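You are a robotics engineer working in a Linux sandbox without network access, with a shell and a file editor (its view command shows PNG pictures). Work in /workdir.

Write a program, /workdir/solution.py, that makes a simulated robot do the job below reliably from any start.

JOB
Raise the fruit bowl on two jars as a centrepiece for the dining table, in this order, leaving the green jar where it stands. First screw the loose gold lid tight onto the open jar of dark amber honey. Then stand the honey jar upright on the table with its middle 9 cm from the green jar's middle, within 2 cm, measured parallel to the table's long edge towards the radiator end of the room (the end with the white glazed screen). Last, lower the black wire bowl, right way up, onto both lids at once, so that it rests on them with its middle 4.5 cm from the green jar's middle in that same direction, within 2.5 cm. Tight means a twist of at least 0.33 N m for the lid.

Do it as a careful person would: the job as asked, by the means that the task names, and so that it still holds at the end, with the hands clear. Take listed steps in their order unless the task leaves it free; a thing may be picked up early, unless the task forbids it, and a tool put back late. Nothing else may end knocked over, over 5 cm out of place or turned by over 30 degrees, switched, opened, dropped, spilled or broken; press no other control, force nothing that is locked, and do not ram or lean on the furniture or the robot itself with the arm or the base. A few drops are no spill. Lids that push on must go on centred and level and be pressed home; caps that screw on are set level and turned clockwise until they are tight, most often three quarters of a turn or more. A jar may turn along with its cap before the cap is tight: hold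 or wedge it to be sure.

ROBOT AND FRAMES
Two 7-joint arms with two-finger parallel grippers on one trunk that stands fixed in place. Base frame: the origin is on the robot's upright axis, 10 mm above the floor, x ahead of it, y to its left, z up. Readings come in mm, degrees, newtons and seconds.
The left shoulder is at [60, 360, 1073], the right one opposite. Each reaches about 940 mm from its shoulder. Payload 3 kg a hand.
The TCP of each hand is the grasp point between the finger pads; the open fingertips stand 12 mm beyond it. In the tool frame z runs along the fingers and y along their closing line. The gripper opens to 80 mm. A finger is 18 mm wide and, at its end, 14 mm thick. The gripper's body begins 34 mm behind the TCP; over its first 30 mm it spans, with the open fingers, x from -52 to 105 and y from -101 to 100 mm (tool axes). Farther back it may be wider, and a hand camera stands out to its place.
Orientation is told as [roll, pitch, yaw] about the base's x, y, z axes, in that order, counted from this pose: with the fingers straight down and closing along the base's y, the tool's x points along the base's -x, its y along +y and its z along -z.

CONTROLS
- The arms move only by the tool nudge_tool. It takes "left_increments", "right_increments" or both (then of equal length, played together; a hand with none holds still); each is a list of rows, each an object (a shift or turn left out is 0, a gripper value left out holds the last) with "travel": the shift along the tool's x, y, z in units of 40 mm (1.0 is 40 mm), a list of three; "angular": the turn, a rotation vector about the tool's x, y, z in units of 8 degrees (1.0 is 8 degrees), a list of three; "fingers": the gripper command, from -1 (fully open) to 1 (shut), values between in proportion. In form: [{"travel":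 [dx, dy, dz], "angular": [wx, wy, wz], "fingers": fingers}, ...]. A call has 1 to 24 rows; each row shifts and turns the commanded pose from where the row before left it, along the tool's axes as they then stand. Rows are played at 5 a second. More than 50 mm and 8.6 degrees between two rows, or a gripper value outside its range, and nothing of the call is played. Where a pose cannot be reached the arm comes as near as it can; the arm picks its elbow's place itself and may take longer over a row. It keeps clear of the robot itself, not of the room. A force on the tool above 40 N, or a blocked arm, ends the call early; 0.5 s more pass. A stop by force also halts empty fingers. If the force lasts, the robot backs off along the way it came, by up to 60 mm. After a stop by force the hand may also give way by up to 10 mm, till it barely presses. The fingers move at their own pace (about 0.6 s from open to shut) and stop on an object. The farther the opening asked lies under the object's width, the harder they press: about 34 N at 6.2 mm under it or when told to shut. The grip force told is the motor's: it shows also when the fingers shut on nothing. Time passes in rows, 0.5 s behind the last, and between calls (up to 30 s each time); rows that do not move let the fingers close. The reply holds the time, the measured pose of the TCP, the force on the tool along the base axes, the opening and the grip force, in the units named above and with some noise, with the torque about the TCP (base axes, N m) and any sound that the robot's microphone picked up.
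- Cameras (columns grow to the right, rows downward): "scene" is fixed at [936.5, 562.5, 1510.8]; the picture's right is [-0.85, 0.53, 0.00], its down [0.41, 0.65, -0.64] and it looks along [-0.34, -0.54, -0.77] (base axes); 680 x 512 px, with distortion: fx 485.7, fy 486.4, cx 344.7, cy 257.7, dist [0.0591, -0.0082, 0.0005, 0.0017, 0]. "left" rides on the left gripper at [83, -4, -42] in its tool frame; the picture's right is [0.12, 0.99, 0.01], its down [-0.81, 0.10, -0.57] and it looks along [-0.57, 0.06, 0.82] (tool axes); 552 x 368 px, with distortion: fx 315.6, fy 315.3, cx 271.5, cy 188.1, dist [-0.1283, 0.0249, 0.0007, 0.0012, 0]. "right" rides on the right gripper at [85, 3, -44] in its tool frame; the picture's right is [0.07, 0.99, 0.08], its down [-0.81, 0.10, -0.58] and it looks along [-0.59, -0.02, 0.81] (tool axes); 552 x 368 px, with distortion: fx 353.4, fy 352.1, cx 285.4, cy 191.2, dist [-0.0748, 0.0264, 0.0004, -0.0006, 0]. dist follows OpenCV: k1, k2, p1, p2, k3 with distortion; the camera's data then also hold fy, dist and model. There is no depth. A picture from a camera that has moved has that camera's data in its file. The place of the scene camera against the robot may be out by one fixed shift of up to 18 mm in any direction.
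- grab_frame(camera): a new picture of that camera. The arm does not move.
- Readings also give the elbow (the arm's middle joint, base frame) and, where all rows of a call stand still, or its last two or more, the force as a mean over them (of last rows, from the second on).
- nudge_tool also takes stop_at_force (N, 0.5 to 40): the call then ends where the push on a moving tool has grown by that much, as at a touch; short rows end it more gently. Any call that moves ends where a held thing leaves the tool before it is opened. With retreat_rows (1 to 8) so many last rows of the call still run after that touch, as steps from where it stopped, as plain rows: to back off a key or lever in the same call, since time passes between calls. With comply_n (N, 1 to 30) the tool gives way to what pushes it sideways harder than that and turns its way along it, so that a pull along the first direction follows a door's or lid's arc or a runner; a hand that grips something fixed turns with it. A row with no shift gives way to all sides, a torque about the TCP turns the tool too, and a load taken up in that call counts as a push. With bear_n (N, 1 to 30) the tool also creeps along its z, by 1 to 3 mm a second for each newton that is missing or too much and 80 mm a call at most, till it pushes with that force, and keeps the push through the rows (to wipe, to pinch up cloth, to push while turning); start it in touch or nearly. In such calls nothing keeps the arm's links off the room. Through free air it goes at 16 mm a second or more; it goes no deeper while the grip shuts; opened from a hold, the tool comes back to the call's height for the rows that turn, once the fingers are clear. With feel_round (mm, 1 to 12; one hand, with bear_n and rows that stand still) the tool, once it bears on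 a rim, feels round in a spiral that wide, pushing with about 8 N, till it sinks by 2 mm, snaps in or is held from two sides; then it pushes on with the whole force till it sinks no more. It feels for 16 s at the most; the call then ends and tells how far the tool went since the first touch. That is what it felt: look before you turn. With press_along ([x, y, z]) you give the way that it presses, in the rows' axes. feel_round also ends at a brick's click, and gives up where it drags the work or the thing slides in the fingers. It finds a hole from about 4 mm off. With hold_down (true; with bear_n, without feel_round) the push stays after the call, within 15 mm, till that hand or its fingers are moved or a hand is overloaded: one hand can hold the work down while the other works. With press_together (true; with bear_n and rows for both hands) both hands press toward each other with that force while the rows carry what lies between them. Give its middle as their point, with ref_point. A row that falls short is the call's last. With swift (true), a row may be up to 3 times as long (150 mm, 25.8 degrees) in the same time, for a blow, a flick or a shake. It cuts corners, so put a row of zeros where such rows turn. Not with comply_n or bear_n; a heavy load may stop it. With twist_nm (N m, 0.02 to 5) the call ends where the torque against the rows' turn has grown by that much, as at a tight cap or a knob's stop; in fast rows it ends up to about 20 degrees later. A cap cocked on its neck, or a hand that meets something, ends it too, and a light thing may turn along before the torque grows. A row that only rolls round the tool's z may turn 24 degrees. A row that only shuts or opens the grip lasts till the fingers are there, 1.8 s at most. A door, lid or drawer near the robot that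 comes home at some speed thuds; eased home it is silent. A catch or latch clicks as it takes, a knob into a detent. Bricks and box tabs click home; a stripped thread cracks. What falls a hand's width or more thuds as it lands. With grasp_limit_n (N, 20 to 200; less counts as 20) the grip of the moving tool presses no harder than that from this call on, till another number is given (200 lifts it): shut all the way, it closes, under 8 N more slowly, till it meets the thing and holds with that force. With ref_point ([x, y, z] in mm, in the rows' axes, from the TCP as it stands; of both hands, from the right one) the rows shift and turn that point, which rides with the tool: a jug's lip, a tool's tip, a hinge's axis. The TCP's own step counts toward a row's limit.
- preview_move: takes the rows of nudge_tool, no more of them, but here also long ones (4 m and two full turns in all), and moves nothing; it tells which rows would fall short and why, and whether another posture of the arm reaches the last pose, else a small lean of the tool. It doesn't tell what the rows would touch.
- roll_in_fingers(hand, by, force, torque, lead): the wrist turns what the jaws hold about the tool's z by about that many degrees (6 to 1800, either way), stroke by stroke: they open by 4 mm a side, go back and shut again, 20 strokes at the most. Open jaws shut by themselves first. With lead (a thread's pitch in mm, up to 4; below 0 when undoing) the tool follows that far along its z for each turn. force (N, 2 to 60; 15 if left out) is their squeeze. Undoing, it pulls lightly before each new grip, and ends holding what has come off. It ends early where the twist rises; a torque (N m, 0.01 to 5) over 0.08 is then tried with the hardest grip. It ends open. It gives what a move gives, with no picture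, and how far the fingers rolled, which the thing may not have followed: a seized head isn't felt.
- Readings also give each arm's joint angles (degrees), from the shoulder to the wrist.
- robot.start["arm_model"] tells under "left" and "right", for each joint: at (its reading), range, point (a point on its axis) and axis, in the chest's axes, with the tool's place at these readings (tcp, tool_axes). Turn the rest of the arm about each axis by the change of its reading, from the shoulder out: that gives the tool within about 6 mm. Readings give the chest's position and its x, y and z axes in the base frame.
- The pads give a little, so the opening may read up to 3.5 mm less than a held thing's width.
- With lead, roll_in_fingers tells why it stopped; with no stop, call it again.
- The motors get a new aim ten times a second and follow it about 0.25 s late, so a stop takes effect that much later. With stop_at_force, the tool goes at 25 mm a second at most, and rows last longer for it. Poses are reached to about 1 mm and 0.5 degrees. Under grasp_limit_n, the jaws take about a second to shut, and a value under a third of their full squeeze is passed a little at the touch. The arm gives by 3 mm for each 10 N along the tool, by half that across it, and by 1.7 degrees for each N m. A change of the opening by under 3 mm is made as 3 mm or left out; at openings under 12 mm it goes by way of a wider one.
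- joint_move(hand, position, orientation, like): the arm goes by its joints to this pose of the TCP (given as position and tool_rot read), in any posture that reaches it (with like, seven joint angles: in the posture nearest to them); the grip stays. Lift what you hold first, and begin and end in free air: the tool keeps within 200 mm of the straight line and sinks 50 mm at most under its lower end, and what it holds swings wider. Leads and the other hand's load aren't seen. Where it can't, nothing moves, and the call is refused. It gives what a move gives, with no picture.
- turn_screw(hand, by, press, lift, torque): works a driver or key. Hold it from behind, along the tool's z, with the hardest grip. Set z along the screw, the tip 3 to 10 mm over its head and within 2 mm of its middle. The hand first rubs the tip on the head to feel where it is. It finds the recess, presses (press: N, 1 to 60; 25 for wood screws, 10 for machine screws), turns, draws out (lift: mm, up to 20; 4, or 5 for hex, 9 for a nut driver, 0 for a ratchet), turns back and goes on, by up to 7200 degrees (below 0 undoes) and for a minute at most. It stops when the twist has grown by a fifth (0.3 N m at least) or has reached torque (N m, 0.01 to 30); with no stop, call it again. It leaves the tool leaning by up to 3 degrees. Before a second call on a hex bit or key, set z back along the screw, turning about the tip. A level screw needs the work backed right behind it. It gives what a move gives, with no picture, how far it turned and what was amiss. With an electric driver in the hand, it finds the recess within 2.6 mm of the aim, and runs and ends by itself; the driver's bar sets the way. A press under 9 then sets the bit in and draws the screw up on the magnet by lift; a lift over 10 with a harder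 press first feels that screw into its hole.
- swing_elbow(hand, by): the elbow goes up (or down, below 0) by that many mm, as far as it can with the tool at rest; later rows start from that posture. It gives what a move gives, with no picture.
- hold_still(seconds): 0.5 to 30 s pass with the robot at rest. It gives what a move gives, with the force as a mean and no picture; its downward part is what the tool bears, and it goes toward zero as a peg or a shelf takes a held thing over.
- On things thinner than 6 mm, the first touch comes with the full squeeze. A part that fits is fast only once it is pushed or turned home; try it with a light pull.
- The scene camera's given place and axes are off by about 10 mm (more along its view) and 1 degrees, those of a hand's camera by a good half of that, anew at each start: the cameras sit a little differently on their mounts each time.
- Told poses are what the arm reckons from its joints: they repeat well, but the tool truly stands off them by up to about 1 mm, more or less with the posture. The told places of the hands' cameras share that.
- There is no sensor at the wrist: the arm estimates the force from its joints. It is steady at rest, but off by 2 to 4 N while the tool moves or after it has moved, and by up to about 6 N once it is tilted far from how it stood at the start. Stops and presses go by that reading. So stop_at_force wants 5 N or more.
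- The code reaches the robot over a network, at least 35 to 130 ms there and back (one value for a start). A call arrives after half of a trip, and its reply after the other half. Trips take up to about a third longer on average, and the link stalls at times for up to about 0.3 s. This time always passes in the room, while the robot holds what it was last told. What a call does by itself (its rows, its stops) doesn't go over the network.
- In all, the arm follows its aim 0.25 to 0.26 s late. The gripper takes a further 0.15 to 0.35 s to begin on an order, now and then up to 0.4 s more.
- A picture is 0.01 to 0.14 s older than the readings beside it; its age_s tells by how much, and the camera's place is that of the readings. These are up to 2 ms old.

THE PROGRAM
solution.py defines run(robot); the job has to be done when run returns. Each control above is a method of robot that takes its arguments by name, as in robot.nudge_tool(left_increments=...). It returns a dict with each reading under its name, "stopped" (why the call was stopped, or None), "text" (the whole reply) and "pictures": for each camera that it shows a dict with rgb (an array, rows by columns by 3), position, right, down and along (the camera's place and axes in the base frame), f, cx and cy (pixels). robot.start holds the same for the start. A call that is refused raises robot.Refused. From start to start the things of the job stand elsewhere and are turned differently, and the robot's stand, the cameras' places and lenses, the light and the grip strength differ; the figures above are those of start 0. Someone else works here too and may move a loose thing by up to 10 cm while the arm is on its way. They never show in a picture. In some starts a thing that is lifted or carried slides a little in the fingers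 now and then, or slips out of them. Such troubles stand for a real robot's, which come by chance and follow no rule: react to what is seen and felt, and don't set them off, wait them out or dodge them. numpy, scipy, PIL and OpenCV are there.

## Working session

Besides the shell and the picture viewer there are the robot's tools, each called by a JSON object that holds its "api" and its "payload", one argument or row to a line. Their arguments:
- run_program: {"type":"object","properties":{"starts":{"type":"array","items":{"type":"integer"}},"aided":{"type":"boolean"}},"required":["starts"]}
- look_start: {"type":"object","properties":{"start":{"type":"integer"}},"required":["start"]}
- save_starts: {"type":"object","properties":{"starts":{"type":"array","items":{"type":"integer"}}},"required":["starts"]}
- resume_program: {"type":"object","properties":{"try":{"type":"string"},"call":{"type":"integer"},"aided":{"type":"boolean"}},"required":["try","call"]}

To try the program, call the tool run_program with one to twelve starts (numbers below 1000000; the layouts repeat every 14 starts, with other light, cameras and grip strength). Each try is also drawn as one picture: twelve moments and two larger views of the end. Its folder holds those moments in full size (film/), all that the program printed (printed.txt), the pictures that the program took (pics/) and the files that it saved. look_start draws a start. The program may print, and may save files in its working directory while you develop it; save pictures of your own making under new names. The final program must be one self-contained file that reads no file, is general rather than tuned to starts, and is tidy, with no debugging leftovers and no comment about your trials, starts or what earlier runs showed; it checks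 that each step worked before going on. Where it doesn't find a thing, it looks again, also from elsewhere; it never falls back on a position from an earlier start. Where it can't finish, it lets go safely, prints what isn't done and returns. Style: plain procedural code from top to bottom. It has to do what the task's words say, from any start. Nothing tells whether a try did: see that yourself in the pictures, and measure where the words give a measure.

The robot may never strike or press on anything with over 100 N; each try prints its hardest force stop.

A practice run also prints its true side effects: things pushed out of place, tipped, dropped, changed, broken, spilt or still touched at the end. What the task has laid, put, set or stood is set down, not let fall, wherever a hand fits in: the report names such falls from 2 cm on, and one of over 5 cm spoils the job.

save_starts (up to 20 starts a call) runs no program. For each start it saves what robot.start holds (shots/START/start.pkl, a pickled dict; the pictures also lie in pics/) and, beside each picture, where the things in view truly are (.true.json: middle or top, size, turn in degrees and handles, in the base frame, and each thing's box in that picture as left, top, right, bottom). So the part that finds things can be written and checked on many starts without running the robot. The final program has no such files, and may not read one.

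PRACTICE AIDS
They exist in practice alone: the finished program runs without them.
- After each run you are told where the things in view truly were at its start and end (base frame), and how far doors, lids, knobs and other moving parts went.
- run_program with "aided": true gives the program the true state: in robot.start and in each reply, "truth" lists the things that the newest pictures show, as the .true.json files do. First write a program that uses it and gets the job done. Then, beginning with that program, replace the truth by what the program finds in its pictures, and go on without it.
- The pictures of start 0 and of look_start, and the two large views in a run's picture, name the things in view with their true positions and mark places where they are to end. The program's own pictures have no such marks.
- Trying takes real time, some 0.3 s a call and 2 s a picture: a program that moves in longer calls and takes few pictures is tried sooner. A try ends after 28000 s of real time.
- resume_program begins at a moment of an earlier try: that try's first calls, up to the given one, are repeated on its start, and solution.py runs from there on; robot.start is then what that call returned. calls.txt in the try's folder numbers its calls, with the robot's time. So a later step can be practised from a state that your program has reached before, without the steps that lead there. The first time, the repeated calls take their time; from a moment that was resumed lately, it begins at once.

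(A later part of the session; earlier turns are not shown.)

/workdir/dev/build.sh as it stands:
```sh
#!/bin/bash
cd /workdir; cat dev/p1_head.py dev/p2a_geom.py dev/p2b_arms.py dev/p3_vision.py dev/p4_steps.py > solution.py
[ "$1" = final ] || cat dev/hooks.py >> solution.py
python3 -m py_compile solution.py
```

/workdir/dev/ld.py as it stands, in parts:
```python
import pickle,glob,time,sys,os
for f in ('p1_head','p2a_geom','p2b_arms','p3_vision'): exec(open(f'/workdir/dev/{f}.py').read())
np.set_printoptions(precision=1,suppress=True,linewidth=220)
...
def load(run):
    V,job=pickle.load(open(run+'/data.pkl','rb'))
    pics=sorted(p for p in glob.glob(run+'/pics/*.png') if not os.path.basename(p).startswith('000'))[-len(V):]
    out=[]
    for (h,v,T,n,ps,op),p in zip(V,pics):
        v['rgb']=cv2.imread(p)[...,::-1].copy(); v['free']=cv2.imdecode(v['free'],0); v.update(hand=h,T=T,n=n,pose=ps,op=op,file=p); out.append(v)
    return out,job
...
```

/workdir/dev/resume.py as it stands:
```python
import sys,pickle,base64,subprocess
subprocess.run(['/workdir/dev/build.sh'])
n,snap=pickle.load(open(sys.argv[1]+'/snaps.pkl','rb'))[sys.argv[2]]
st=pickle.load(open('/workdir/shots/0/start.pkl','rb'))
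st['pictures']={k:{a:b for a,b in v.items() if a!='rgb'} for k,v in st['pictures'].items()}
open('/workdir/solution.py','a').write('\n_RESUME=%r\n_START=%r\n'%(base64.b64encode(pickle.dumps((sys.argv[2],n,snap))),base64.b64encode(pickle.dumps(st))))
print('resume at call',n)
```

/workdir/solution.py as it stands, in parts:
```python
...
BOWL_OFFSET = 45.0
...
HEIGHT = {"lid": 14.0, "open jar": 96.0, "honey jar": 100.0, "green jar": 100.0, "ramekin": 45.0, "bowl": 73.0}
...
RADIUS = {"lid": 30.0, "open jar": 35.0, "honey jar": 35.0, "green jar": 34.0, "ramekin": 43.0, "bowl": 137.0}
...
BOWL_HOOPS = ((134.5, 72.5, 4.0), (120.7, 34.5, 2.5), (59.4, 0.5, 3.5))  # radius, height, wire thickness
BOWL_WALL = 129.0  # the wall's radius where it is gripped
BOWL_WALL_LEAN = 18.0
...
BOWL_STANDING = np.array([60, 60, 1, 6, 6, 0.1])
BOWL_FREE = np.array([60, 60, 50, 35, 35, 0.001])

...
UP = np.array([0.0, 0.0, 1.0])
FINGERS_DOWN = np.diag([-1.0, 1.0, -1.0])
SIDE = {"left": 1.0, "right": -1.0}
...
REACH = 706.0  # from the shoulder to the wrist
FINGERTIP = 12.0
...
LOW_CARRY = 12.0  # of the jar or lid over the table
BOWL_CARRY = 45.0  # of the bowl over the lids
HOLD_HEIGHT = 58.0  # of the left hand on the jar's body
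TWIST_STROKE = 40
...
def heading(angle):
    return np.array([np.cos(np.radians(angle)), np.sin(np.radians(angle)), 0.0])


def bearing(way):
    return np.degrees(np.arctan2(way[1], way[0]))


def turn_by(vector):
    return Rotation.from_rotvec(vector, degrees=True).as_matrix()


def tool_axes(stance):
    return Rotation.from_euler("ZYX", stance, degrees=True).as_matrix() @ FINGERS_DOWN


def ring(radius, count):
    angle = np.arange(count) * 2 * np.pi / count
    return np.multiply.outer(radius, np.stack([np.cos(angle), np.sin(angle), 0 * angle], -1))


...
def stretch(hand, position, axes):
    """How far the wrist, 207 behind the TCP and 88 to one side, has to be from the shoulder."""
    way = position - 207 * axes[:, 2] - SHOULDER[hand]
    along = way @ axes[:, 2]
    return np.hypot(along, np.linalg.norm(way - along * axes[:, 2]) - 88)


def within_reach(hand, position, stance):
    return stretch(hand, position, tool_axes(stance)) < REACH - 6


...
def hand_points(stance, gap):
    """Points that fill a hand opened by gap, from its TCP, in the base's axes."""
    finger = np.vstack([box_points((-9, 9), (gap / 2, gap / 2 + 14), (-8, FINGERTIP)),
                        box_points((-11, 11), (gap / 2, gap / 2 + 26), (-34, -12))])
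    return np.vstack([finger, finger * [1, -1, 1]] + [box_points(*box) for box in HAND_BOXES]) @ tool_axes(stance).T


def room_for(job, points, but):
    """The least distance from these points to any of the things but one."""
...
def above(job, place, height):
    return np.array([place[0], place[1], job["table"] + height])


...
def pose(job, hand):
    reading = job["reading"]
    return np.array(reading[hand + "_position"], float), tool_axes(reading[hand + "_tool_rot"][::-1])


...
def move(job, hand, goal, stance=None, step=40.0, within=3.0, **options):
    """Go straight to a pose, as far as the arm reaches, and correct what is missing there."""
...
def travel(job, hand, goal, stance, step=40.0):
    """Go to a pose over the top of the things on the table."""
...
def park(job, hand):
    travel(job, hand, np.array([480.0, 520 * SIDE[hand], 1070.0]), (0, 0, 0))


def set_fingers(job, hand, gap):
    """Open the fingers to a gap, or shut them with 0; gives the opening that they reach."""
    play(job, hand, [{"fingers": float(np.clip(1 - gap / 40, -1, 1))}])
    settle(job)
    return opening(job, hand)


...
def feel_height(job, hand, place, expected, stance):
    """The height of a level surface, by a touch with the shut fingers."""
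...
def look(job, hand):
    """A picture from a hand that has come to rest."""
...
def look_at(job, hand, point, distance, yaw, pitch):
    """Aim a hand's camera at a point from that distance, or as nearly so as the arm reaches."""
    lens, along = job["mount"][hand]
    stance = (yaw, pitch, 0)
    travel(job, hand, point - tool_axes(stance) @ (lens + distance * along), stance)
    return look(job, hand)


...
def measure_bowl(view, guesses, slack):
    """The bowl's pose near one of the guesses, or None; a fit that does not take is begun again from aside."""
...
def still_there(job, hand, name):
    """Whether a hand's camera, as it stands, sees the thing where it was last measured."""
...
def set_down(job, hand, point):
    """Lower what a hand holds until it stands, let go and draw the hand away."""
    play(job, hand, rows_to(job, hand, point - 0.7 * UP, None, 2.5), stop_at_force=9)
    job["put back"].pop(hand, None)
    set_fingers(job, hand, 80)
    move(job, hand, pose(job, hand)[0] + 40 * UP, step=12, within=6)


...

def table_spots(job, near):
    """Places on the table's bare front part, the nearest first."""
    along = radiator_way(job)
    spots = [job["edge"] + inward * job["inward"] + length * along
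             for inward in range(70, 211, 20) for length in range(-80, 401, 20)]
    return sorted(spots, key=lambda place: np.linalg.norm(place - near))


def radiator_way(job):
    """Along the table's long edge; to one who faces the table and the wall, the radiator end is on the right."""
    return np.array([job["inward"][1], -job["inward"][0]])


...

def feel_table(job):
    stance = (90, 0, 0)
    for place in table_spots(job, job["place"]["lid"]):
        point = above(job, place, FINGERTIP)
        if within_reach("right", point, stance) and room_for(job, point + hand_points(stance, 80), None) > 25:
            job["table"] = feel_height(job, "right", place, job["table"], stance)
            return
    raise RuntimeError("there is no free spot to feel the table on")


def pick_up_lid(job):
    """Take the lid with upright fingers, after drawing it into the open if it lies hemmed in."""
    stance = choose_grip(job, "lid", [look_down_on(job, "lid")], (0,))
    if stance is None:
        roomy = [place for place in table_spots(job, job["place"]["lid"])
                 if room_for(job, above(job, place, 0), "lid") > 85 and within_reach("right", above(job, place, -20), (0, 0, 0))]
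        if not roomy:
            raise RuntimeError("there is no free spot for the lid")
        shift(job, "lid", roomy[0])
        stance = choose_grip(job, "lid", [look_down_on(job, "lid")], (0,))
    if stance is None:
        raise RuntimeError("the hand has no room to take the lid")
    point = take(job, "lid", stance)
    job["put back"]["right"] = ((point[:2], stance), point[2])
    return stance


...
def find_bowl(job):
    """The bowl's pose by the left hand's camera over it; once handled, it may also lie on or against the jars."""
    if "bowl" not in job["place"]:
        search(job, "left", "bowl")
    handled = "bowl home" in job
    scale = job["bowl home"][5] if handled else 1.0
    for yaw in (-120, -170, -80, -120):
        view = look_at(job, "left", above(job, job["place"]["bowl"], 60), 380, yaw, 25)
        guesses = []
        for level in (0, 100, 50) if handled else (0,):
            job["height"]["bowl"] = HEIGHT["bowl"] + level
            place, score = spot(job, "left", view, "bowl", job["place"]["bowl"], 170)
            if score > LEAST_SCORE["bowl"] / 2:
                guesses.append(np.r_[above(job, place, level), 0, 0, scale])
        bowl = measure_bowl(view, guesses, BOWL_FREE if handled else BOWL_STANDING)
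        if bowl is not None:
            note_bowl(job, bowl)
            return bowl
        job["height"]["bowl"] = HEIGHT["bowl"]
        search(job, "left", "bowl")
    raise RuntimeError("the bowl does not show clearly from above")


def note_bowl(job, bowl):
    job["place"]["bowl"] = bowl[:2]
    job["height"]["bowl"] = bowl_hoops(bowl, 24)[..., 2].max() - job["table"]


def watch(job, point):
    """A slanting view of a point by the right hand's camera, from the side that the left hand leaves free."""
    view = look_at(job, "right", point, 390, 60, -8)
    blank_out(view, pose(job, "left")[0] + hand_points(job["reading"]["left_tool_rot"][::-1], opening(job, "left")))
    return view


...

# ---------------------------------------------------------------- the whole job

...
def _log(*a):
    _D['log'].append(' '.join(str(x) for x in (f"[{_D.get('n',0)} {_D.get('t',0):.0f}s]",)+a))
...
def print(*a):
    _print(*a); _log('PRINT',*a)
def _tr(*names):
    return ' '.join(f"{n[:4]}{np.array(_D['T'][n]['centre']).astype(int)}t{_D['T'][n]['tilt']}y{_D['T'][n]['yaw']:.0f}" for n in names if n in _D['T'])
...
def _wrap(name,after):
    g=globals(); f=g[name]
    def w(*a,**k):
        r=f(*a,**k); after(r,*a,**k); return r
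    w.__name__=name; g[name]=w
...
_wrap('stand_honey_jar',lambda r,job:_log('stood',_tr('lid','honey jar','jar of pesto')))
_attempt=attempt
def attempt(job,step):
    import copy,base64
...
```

```bash
cd /workdir && cp -r dev dev_v1 && cat > dev/ed.py <<'EOF'
class F:
    def __init__(s,n): s.p='/workdir/dev/'+n+'.py'; s.t=open(s.p).read()
    def sub(s,a,b):
        assert a in s.t,a
        s.t=s.t.replace(a,b); return s.save()
    def between(s,a,b,new):
        i=s.t.index(a); j=s.t.index(b,i+1); s.t=s.t[:i]+new+s.t[j:]; return s.save()
    def save(s): open(s.p,'w').write(s.t); return s
H,G,A,V,S,K=[F(n) for n in('p1_head','p2a_geom','p2b_arms','p3_vision','p4_steps','hooks')]
EOF
python3 - <<'EOF'
exec(open('/workdir/dev/ed.py').read())
S.between('def table_spots','def radiator_way','''def table_spots(job, near, margin=70):
    """Places on the table's bare front part, at least margin from its edge, the nearest first."""
    spots = [job["edge"] + inward * job["inward"] + length * radiator_way(job)
             for inward in range(margin, 231, 20) for length in range(-480, 401, 20)]
    return sorted(spots, key=lambda place: np.linalg.norm(place - near))


''')
S.between('def feel_table','def pick_up_lid','''def feel_table(job):
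    hands = {stance: hand_points(stance, 0) for stance in ((150, 0, 0), (90, 0, 0), (30, 0, 0))}
    for place in table_spots(job, job["place"]["lid"]):
        point = above(job, place, FINGERTIP)
        for stance, hand in hands.items():
            if within_reach("right", point, stance) and room_for(job, point + hand, None) > 20:
                job["table"] = feel_height(job, "right", place, job["table"], stance)
                return
    raise RuntimeError("there is no free spot to feel the table on")


''')
S.between('def watch(job','# ---------------------------------------------------------------- the whole job','''def bowl_seat(job):
    """Where the middle of the bowl's foot belongs."""
    return above(job, job["place"]["green jar"] + BOWL_OFFSET * radiator_way(job), job["height"]["honey jar"])


def stance_of(axes, near_yaw):
    stance = Rotation.from_matrix(axes @ FINGERS_DOWN).as_euler("ZYX", degrees=True)
    return stance + [360 * round((near_yaw - stance[0]) / 360), 0, 0]


def wall_grip(hand, bowl, side):
    """A hand's place and stance on the bowl's wall under the rim, on the side with that bearing."""
    lean = turn_by([*bowl[3:5], 0])
    point = bowl[:3] + lean @ (bowl[5] * (BOWL_WALL * heading(side) + HEIGHT["bowl"] * UP) - WALL_GRIP_DEPTH * UP)
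    yaw = side - 270 if hand == "left" else side + 90
    return point, stance_of(lean @ tool_axes((yaw, 0, BOWL_WALL_LEAN)), yaw)


def free_side(job, hand, bowls, sides):
    """The first of these sides on which a hand has reach and room with the bowl in each pose, or None."""
    for side in sides:
        grips = [wall_grip(hand, bowl, side * SIDE[hand]) for bowl in bowls]
        if (all(stretch(hand, point, tool_axes(stance)) < REACH - 18 for point, stance in grips)
                and all(room_for(job, point + hand_points(stance, 50), "bowl") > 20 for point, stance in grips)):
            return side * SIDE[hand]
    return None


def two_sides(job, bowl):
    """For each hand the side on which it can take the bowl to its seat, as nearly opposite as may be; or None."""
    bowls = [bowl, np.r_[bowl_seat(job), 0, 0, bowl[5]]]
    sides = {hand: free_side(job, hand, bowls, range(90, 146, 5)) for hand in SIDE}
    return sides if None not in sides.values() and sides["left"] - sides["right"] <= 245 else None


def take_wall(job, hand, bowl, side, leeway):
    """Grip the bowl's wall, if the bowl stands within leeway of that pose; gives the pose it was seen in."""
    point, stance = wall_grip(hand, bowl, side)
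    back = -75 * tool_axes(stance)[:, 2]
    travel(job, hand, point + back, stance)
    set_fingers(job, hand, 50)
    seen = measure_bowl(look(job, hand), [bowl], BOWL_SHIFTED)
    if seen is None or np.linalg.norm(seen[:2] - bowl[:2]) > leeway:
        raise RuntimeError("the bowl is no longer where it was")
    seen[2:] = bowl[2:]
    point, stance = wall_grip(hand, seen, side)
    move(job, hand, point + 0.6 * back, stance, 15, within=1.5)
    move(job, hand, point, stance, 5, within=1.0, stop_at_force=12)
    if not 1.5 < set_fingers(job, hand, 0) < 12:
        raise RuntimeError("the fingers have missed the bowl's wall")
    return seen


def shift_bowl(job, bowl):
    """With the left hand, stand the bowl on the nearest part of the table where both hands can take it."""
    on_table = bowl[2] < job["table"] + 8
    height = LOW_CARRY if on_table else job["height"]["honey jar"] + BOWL_CARRY
    for place in table_spots(job, bowl[:2], 130):
        there = np.r_[above(job, place, 0), 0, 0, bowl[5]]
        way = np.linspace(there[:3], bowl[:3], 12)[:9 if on_table else 1]
        if room_for(job, way, "bowl") > RADIUS["bowl"] + 25 and all(
                two_sides(job, there + [*aside, 0, 0, 0]) for aside in ring(25, 4)):
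            side = free_side(job, "left", [bowl, there], (150, 130, 170, 110, 190, 90))
            if side is not None:
                break
    else:
        raise RuntimeError("there is no place where both hands can take the bowl")
    take_wall(job, "left", bowl, side, 8)
    point, stance = wall_grip("left", there, side)
    job["put back"]["left"] = ((point[:2], stance), point[2])
    move(job, "left", point + [*(bowl[:2] - place), height], stance, 8)
    move(job, "left", point + height * UP, stance, 16)
    set_down(job, "left", point)
    note_bowl(job, there)


def carry_together(job, grips, shift, step, **options):
    """Bring both hands, side by side, to their places of grips plus shift; gives why they stopped, or None."""
    while True:
        ways = {hand: grips[hand] + shift - pose(job, hand)[0] for hand in SIDE}
        shared = (ways["left"] + ways["right"]) / 2
        length = np.linalg.norm(shared)
        later = shared * max(0, 1 - 10 * step / max(length, 1))
        count = int(min(length / step, 10)) + 1
        rows = {hand + "_increments": [{"travel": ((way - later) @ pose(job, hand)[1] / count / 40).tolist()}] * count
                for hand, way in ways.items()}
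        job["reading"] = job["robot"].nudge_tool(**rows, **options)
        if job["reading"]["stopped"] or not later.any():
            return job["reading"]["stopped"]


def rest_bowl(job):
    park(job, "right")
    for _ in range(3):
        bowl = find_bowl(job)
        sides = two_sides(job, bowl) if bowl[2] < job["table"] + 8 else None
        if sides:
            break
        shift_bowl(job, bowl)
    else:
        raise RuntimeError("the bowl does not come within reach of both hands")
    seat = bowl_seat(job)
    bowl = take_wall(job, "left", bowl, sides["left"], 8)
    look_at(job, "right", seat, 350, 40, 0)
    if not (still_there(job, "right", "green jar") and still_there(job, "right", "honey jar")):
        raise RuntimeError("the jars are no longer where they were")
    bowl = take_wall(job, "right", bowl, sides["right"], 30)
    grips = {hand: pose(job, hand)[0] for hand in SIDE}
    across = seat - bowl[:3]
    for shift, step in (((across[2] + BOWL_CARRY) * UP, 14), (across + BOWL_CARRY * UP, 18)):
        stopped = carry_together(job, grips, shift, step)
        if stopped:
            raise RuntimeError(stopped)
    carry_together(job, grips, across - 2 * UP, 3, stop_at_force=8)
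    for hand in SIDE:
        set_fingers(job, hand, 40)
    for hand in SIDE:
        position, axes = pose(job, hand)
        move(job, hand, position - 75 * axes[:, 2], step=12)
    bowl = np.r_[seat, 0, 0, bowl[5]]
    note_bowl(job, bowl)
    park(job, "left")
    bowl = measure_bowl(look_at(job, "right", seat + 45 * UP, 390, 60, -8), [bowl], BOWL_FREE)
    park(job, "right")
    miss = np.linalg.norm(bowl[:2] - seat[:2])
    if miss > 14 or abs(bowl[2] - seat[2]) > 10 or np.hypot(*bowl[3:5]) > 3.5:
        raise RuntimeError("the bowl has not stayed in its place")
    print(f"The bowl rests on both lids, {miss:.0f} mm from its place.")


''')
S.sub('''    handled = "bowl home" in job
    scale = job["bowl home"][5] if handled else 1.0
''','''    handled = "bowl scale" in job
    scale = job.get("bowl scale", 1.0)
''')
S.sub('''def note_bowl(job, bowl):
''','''def note_bowl(job, bowl):
    job["bowl scale"] = bowl[5]
''')
H.sub('BOWL_FREE =','BOWL_SHIFTED = np.array([60, 60, 5, 4, 4, 0.001])\nBOWL_FREE =')
H.sub('BOWL_WALL = 129.0','BOWL_WALL = 127.5').sub('BOWL_CARRY = 45.0  # of the bowl over the lids\n','BOWL_CARRY = 30.0  # of the bowl over the lids\nWALL_GRIP_DEPTH = 26.0  # under the bowl\'s rim\n')
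K.sub("_attempt=attempt\n","""def _two(job):
    g=job['reading']; return ' '.join(f"{h[0]} {pose(job,h)[0]} w{g[h+'_gripper_width']} F{g[h+'_wrist_force']}" for h in SIDE)
_wrap('take_wall',lambda r,job,h,b,s,l:_log('wall',h,s,_two(job),_tr('wire fruit bowl')))
_wrap('carry_together',lambda r,job,*a,**k:_log('together',_two(job),_tr('wire fruit bowl')))
_attempt=attempt
""")
EOF
python3 dev/resume.py runs/022_start18 rest_bowl; python3 - <<'EOF'
import pickle,glob,time
exec(open('/workdir/solution.py').read().split('# ==== development')[0])
np.set_printoptions(precision=0,suppress=True)
for r in sorted(glob.glob('/workdir/runs/02[012]_*')):
    sn=pickle.load(open(r+'/snaps.pkl','rb'))
    if 'rest_bowl' not in sn: continue
    job=sn['rest_bowl'][1]; b=np.r_[job['place']['bowl'],job['table'],0,0,0.993]; s=two_sides(job,b); t=time.time(); pl=None
    if not s:
        for place in table_spots(job, b[:2], 130):
            there = np.r_[above(job, place, 0), 0, 0, b[5]]
            if room_for(job,np.linspace(there[:3], b[:3], 12)[:9],'bowl')>162 and all(two_sides(job, there + [*aside, 0, 0, 0]) for aside in ring(25, 4)): pl=place,two_sides(job,there); break
    print(r[-11:],b[:2],bowl_seat(job)[:2],s,pl,'%.1f'%(time.time()-t))
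EOF
```

```text
resume at call 322
/020_start2 [750. 214.] [ 825. -192.] {'left': 125.0, 'right': -100.0} None 0.0
/020_start3 [785. 179.] [ 686. -179.] {'left': 90.0, 'right': -105.0} None 0.0
/020_start4 [707. 296.] [724. -19.] {'left': 90.0, 'right': -105.0} None 0.0
/020_start5 [777. 388.] [ 760. -131.] None (array([702., 310.]), {'left': 90.0, 'right': -110.0}) 0.2
/020_start7 [650. 419.] [671. -52.] None (array([631., 374.]), {'left': 90.0, 'right': -105.0}) 0.1
021_start10 [729. 473.] [ 745. -108.] None (array([636., 354.]), {'left': 90.0, 'right': -100.0}) 0.2
021_start11 [776. 204.] [810. -47.] {'left': 95.0, 'right': -115.0} None 0.0
021_start12 [668. 198.] [787. -64.] {'left': 90.0, 'right': -90.0} None 0.0
021_start13 [742. 426.] [751.  65.] None (array([669., 343.]), {'left': 90.0, 'right': -110.0}) 0.2
021_start14 [667. 219.] [732. -17.] {'left': 90.0, 'right': -105.0} None 0.0
021_start15 [633. 412.] [799. -79.] None (array([659., 352.]), {'left': 95.0, 'right': -105.0}) 0.1
/021_start8 [731. 272.] [ 792. -139.] {'left': 100.0, 'right': -110.0} None 0.0
/021_start9 [796. 468.] [759.  85.] None (array([687., 326.]), {'left': 90.0, 'right': -110.0}) 0.2
022_start15 [633. 412.] [798. -79.] None (array([659., 352.]), {'left': 95.0, 'right': -105.0}) 0.1
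022_start16 [785. 215.] [ 825. -192.] {'left': 125.0, 'right': -115.0} None 0.0
022_start17 [780. 171.] [ 686. -179.] {'left': 90.0, 'right': -105.0} None 0.0
022_start18 [706. 294.] [724. -17.] {'left': 90.0, 'right': -105.0} None 0.0
022_start19 [786. 383.] [ 761. -131.] None (array([722., 291.]), {'left': 90.0, 'right': -110.0}) 0.2
022_start20 [686. 402.] [688.  -7.] None (array([652., 345.]), {'left': 90.0, 'right': -100.0}) 0.1
/022_start9 [790. 465.] [759.  86.] None (array([687., 326.]), {'left': 90.0, 'right': -110.0}) 0.2
```

{"api": "resume_program", "payload": {
  "try": "022_start18",
  "call": 322,
  "aided": true
}}

```text
start 18: the program ran to its end; ended at 501 s after 50 calls; force stops 0; side effects: none; picture: runs/024_start18/film.png
truly, at the start (base frame, mm): honey jar middle [570.0, 21.0, 786.0], turned -108.0 degrees; dining table top [676.0, 60.0, 738.0], turned 180.0 degrees; wire fruit bowl middle [710.0, 298.0, 774.0], turned -83.0 degrees; lid middle [686.0, -210.0, 745.0], turned 180.0 degrees; jar of pesto middle [724.0, 27.0, 788.0], turned 180.0 degrees; ramekin middle [676.0, -440.0, 760.0], turned 130.0 degrees
truly, at the end (base frame, mm): honey jar middle [720.0, -62.0, 786.0], turned -162.0 degrees; dining table top [676.0, 60.0, 738.0], turned 180.0 degrees; wire fruit bowl middle [712.0, -11.0, 874.0], turned -69.0 degrees; ramekin middle [676.0, -440.0, 760.0], turned 130.0 degrees
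The bowl rests on both lids, 14 mm from its place.
The centrepiece stands.
```

```bash
cd /workdir && cat runs/024*/log.txt | sed 's/array//' | cut -c1-200 | head -50
```

```text
[323 423s] STEP rest_bowl
[327 434s] spot left v0 bowl [713.5 296.6] 0.59 err [ 3.5 -1.4]
[327 434s] bowl v0 (([709.2, 298.6, 738.2,  -0. ,  -0.1]), '0.990') expz [738.2] 1 0.95 wire[710 298 774]t0y-83
[333 441s] bowl v1 (([708.2, 298.8, 735.9,  -0.3,   0.3]), '0.990') expz [738.2] 1 0.84 wire[710 298 774]t0y-83
[337 447s]   mv nudge_tool wire[723 304 774]t0y-76
[338 448s] wall left 90.0 l [707.9 425.  785.2] w7.1 F[-0.1, 1.4, 1.7] r [ 480.7 -520.4 1069.4] w80.1 F[-1.6, -1.4, 0.3] wire[724 304 774]t0y-76
[343 453s] spot right v3 green jar [724.2  26.8] 0.78 err [ 0.2 -0.2]
[345 454s] spot right v4 honey jar [719.7 -60.9] 0.59 err [-0.3  1.1]
[351 461s] bowl v5 (([725.6, 302.8, 736.6,   0.2,  -0. ]), '0.990') expz [738.2] 1 0.91 wire[725 304 774]t0y-76
[355 468s] wall right -110.0 l [707.4 423.7 785.2] w7.0 F[-1.2, -2.6, 2.4] r [682.7 185.2 785.9] w9.4 F[-0.7, 4.4, -0.1] wire[724 303 774]t0y-76
[356 470s]   mv nudge_tool wire[722 303 902]t1y-75
[356 470s] together l [707.  423.7 913.1] w7.1 F[-1.2, -0.2, -2.2] r [682.5 185.  913. ] w9.0 F[-0.2, -1.0, -1.4] wire[722 303 902]t1y-75
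[357 473s]   mv nudge_tool wire[723 124 904]t1y-75
[358 475s]   mv nudge_tool wire[722 -17 905]t1y-75
[358 475s] together l [705.8 103.6 913.7] w7.1 F[-0.8, 3.1, -4.1] r [ 682.1 -135.3  917.2] w8.7 F[0.1, -2.5, -3.2] wire[722 -17 905]t1y-75
[359 478s]   mv nudge_tool wire[722 -18 875]t1y-75
[360 478s] together l [706.3 102.8 885.3] w7.1 F[-2.4, 4.6, 3.0] r [ 681.4 -136.1  885.8] w8.7 F[1.9, -4.4, 0.8] wire[722 -18 875]t1y-75
[361 480s]   mv nudge_tool wire[710 -11 875]t4y-69
[363 482s]   mv nudge_tool wire[712 -11 874]t0y-69
[371 497s] bowl v6 (([712. , -11. , 839. ,   0.5,  -0.1]), '0.990') expz [838.0] 1 0.92 wire[712 -11 874]t0y-69
[372 501s] PRINT The bowl rests on both lids, 14 mm from its place.
[372 501s] PRINT The centrepiece stands.
```

```bash
cd /workdir && wc -l dev/p*.py dev/hooks.py && cat dev/p1_head.py dev/p2a_geom.py dev/p2b_arms.py
```

```text
   58 dev/p1_head.py
   34 dev/p2a_geom.py
  156 dev/p2b_arms.py
  301 dev/p3_vision.py
  606 dev/p4_steps.py
   75 dev/hooks.py
 1230 total
"""Cap the honey jar, stand it beside the green jar and rest the wire bowl on both lids.

Lengths are in mm and angles in degrees, in the base frame. A hand's stance is (yaw, pitch, roll),
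with the yaw counted on past 180 so that it also says which way round the wrist is wound.
Everything learnt on the way is kept in one dict, job. A step that goes wrong raises RuntimeError.
"""

import cv2
import numpy as np
from scipy.optimize import least_squares
from scipy.spatial.transform import Rotation

# What the job asks for. The twists (N m) lie well over the 0.33 asked, as the wrists read torque only roughly.
JAR_SPACING = 90.0
BOWL_OFFSET = 45.0
LEAST_TWIST = 0.45
AIMED_TWIST = 0.78

# The things: their height, the radius of their top rim and of their whole outline, and how they show.
HEIGHT = {"lid": 14.0, "open jar": 96.0, "honey jar": 100.0, "green jar": 100.0, "ramekin": 45.0, "bowl": 73.0}
LID_RIMS = ((28.0, 0.0), (24.5, 0.0), (29.3, 13.0))  # radius, and depth under the top
RIMS = {"lid": LID_RIMS, "open jar": ((26.0, 2.0), (23.0, 2.0), (27.0, 13.0)), "honey jar": LID_RIMS,
        "green jar": ((28.6, 0.0),), "ramekin": ((40.5, 0.0),), "bowl": ((88.0, 64.0),)}
RADIUS = {"lid": 30.0, "open jar": 35.0, "honey jar": 35.0, "green jar": 34.0, "ramekin": 43.0, "bowl": 137.0}
COLOUR = {"lid": "gold", "open jar": "amber", "honey jar": "gold", "green jar": "green", "ramekin": "white",
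          "bowl": "black"}
LEAST_SCORE = {"lid": 0.36, "open jar": 0.22, "honey jar": 0.33, "green jar": 0.4, "ramekin": 0.65, "bowl": 0.2}
LID_IN_JAWS = 58.0
NECK_DROP = 6.3  # a lid that lies level on the thread has sunk at least this far past the rim
BOWL_HOOPS = ((134.5, 72.5, 4.0), (120.7, 34.5, 2.5), (59.4, 0.5, 3.5))  # radius, height, wire thickness
BOWL_WALL = 127.5  # the wall's radius where it is gripped
BOWL_WALL_LEAN = 18.0
RUNNER_EDGE = 4.0  # the runner's trimmed edge stands this high on the table
USUAL_TABLE_HEIGHT = 735.0  # only where the search for the true height begins

# How far a fit may take the bowl's pose (x, y, z, lean about x and y, scale) from its guess.
BOWL_STANDING = np.array([60, 60, 1, 6, 6, 0.1])
BOWL_SHIFTED = np.array([60, 60, 5, 4, 4, 0.001])
BOWL_FREE = np.array([60, 60, 50, 35, 35, 0.001])

# The robot.
UP = np.array([0.0, 0.0, 1.0])
FINGERS_DOWN = np.diag([-1.0, 1.0, -1.0])
SIDE = {"left": 1.0, "right": -1.0}
SHOULDER = {hand: np.array([60.0, 360.0 * side, 1073.0]) for hand, side in SIDE.items()}
REACH = 706.0  # from the shoulder to the wrist
FINGERTIP = 12.0
HAND_BOXES = (((-18, 18), (-101, 101), (-55, -34)), ((-25, 25), (-103, 103), (-80, -55)),
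              ((-32, 32), (-103, 103), (-100, -80)), ((-52, -20), (-16, 16), (-82, -34)),
              ((30, 70), (-8, 8), (-95, -65)), ((68, 112), (-20, 20), (-85, -36)),
              ((-45, 45), (-45, 45), (-220, -100)))  # limits along the tool's x, y and z

# How the things are handled.
LOW_CARRY = 12.0  # of the jar or lid over the table
BOWL_CARRY = 30.0  # of the bowl over the lids
WALL_GRIP_DEPTH = 26.0  # under the bowl's rim
HOLD_HEIGHT = 58.0  # of the left hand on the jar's body
TWIST_STROKE = 40


# ---------------------------------------------------------------- geometry

def heading(angle):
    return np.array([np.cos(np.radians(angle)), np.sin(np.radians(angle)), 0.0])


def bearing(way):
    return np.degrees(np.arctan2(way[1], way[0]))


def turn_by(vector):
    return Rotation.from_rotvec(vector, degrees=True).as_matrix()


def tool_axes(stance):
    return Rotation.from_euler("ZYX", stance, degrees=True).as_matrix() @ FINGERS_DOWN


def ring(radius, count):
    angle = np.arange(count) * 2 * np.pi / count
    return np.multiply.outer(radius, np.stack([np.cos(angle), np.sin(angle), 0 * angle], -1))


def level_grid(middle, x_span, y_span, step):
    x, y = np.meshgrid(np.arange(-x_span, x_span + 0.01, step), np.arange(-y_span, y_span + 0.01, step), indexing="ij")
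    return middle + np.stack([x, y, 0 * x], -1)


def box_points(*limits):
    """Points about 10 mm apart that fill a box, given its limits along x, y and z."""
    ticks = [np.linspace(low, high, int((high - low) / 11) + 2) for low, high in limits]
    return np.stack(np.meshgrid(*ticks), -1).reshape(-1, 3)


def stretch(hand, position, axes):
    """How far the wrist, 207 behind the TCP and 88 to one side, has to be from the shoulder."""
    way = position - 207 * axes[:, 2] - SHOULDER[hand]
    along = way @ axes[:, 2]
    return np.hypot(along, np.linalg.norm(way - along * axes[:, 2]) - 88)


def within_reach(hand, position, stance):
    return stretch(hand, position, tool_axes(stance)) < REACH - 6


def drawn_in(hand, position, axes):
    """The position, brought as much nearer to the shoulder as the arm's length asks."""
    while stretch(hand, position, axes) > REACH:
        position = position + 0.003 * (SHOULDER[hand] - position) * [1, 1, 0]
    return position


def hand_points(stance, gap):
    """Points that fill a hand opened by gap, from its TCP, in the base's axes."""
    finger = np.vstack([box_points((-9, 9), (gap / 2, gap / 2 + 14), (-8, FINGERTIP)),
                        box_points((-11, 11), (gap / 2, gap / 2 + 26), (-34, -12))])
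    return np.vstack([finger, finger * [1, -1, 1]] + [box_points(*box) for box in HAND_BOXES]) @ tool_axes(stance).T


def room_for(job, points, but):
    """The least distance from these points to any of the things but one."""
    room = np.inf
    for name, place in job["place"].items():
        if name != but:
            beside = np.linalg.norm(points[..., :2] - place, axis=-1) - RADIUS[name]
            room = min(room, np.maximum(beside, points[..., 2] - job["table"] - job["height"][name]).min())
    return room


def above(job, place, height):
    return np.array([place[0], place[1], job["table"] + height])


# ---------------------------------------------------------------- arms

def pose(job, hand):
    reading = job["reading"]
    return np.array(reading[hand + "_position"], float), tool_axes(reading[hand + "_tool_rot"][::-1])


def opening(job, hand):
    return job["reading"][hand + "_gripper_width"]


def wound_yaw(job, hand):
    """The hand's yaw, on the turn that the wrist's joints stand on."""
    position, axes = pose(job, hand)
    joints = job["reading"][hand + "_joint angles"]
    rough = bearing(position - SHOULDER[hand]) + SIDE[hand] * (joints[6] + 0.8 * joints[4])
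    return rough + (bearing(axes[:, 1]) - 90 - rough + 180) % 360 - 180


def settle(job, seconds=0.5):
    job["reading"] = job["robot"].hold_still(seconds=seconds)


def play(job, hand, rows, **options):
    """Play rows on one hand; gives why they were stopped, or None."""
    for first in range(0, len(rows), 24):
        job["reading"] = job["robot"].nudge_tool(**{hand + "_increments": rows[first:first + 24]}, **options)
        if job["reading"]["stopped"]:
            break
    return job["reading"]["stopped"]


def rows_to(job, hand, goal, stance, step):
    """Rows along the straight line to a pose; without a stance the hand does not turn."""
    position, axes = pose(job, hand)
    spin, swing = 0.0, np.zeros(3)
    if stance is not None:
        spin = stance[0] - wound_yaw(job, hand)
        swing = Rotation.from_matrix(axes.T @ turn_by(-spin * UP) @ tool_axes(stance)).as_rotvec(degrees=True)
    count = int(max(np.linalg.norm(goal - position) / step, (abs(spin) + np.linalg.norm(swing)) / 8)) + 1
    frames = [turn_by(part * spin * UP) @ axes @ turn_by(part * swing) for part in np.linspace(0, 1, count + 1)]
    way = [drawn_in(hand, point, frame) for point, frame in zip(np.linspace(position, goal, count + 1), frames)]
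    return [{"travel": (shift @ before / 40).tolist(),
             "angular": (Rotation.from_matrix(before.T @ after).as_rotvec(degrees=True) / 8).tolist()}
            for shift, before, after in zip(np.diff(way, axis=0), frames, frames[1:])]


def move(job, hand, goal, stance=None, step=40.0, within=3.0, **options):
    """Go straight to a pose, as far as the arm reaches, and correct what is missing there."""
    goal = drawn_in(hand, goal, pose(job, hand)[1] if stance is None else tool_axes(stance))
    for _ in range(3):
        stopped = play(job, hand, rows_to(job, hand, goal, stance, step), **options)
        if stopped:
            raise RuntimeError(stopped)
        missing = np.linalg.norm(pose(job, hand)[0] - goal)
        if missing <= within:
            return
    if missing > 6:
        raise RuntimeError(f"the {hand} hand falls {missing:.0f} mm short")


def travel(job, hand, goal, stance, step=40.0):
    """Go to a pose over the top of the things on the table."""
    position = pose(job, hand)[0]
    stances = (job["reading"][hand + "_tool_rot"][::-1], stance)
    clear = job["table"] + max(job["height"].values()) + 20 - min(hand_points(each, 80)[:, 2].min() for each in stances)
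    if position[2] < clear - 4:
        move(job, hand, np.r_[position[:2], clear], step=min(step, 25))
    move(job, hand, np.r_[goal[:2], max(goal[2], clear)], stance, step)
    if goal[2] < clear - 1:
        move(job, hand, goal, stance, min(step, 20))


def park(job, hand):
    travel(job, hand, np.array([480.0, 520 * SIDE[hand], 1070.0]), (0, 0, 0))


def set_fingers(job, hand, gap):
    """Open the fingers to a gap, or shut them with 0; gives the opening that they reach."""
    play(job, hand, [{"fingers": float(np.clip(1 - gap / 40, -1, 1))}])
    settle(job)
    return opening(job, hand)


def push_force(job, hand):
    return job["reading"].get(hand + "_mean force", job["reading"][hand + "_wrist_force"])[2]


def press(job, hand, floor):
    """Creep down until the tool bears lightly on something; gives its height then."""
    for _ in range(8):
        before = pose(job, hand)[0][2]
        stopped = play(job, hand, [{}] * 4, bear_n=8)
        height = pose(job, hand)[0][2]
        if stopped or height < floor:
            break
        if before - height < 0.6 and push_force(job, hand) > 3:
            return height
    raise RuntimeError(stopped or f"the {hand} hand feels nothing to bear on")


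def ease_off(job, hand, force):
    """Take back what the arm gave under a downward push."""
    play(job, hand, [{"travel": [0, 0, -0.3 * force / 40]}])


def feel_height(job, hand, place, expected, stance):
    """The height of a level surface, by a touch with the shut fingers."""
    travel(job, hand, np.r_[place, expected + FINGERTIP + 30], stance)
    set_fingers(job, hand, 0)
    move(job, hand, np.r_[place, expected + FINGERTIP + 9], stance, 10)
    height = press(job, hand, expected + FINGERTIP - 12) - FINGERTIP
    move(job, hand, np.r_[place, height + FINGERTIP + 25], stance, 10, within=6)
    set_fingers(job, hand, 80)
    return height
```

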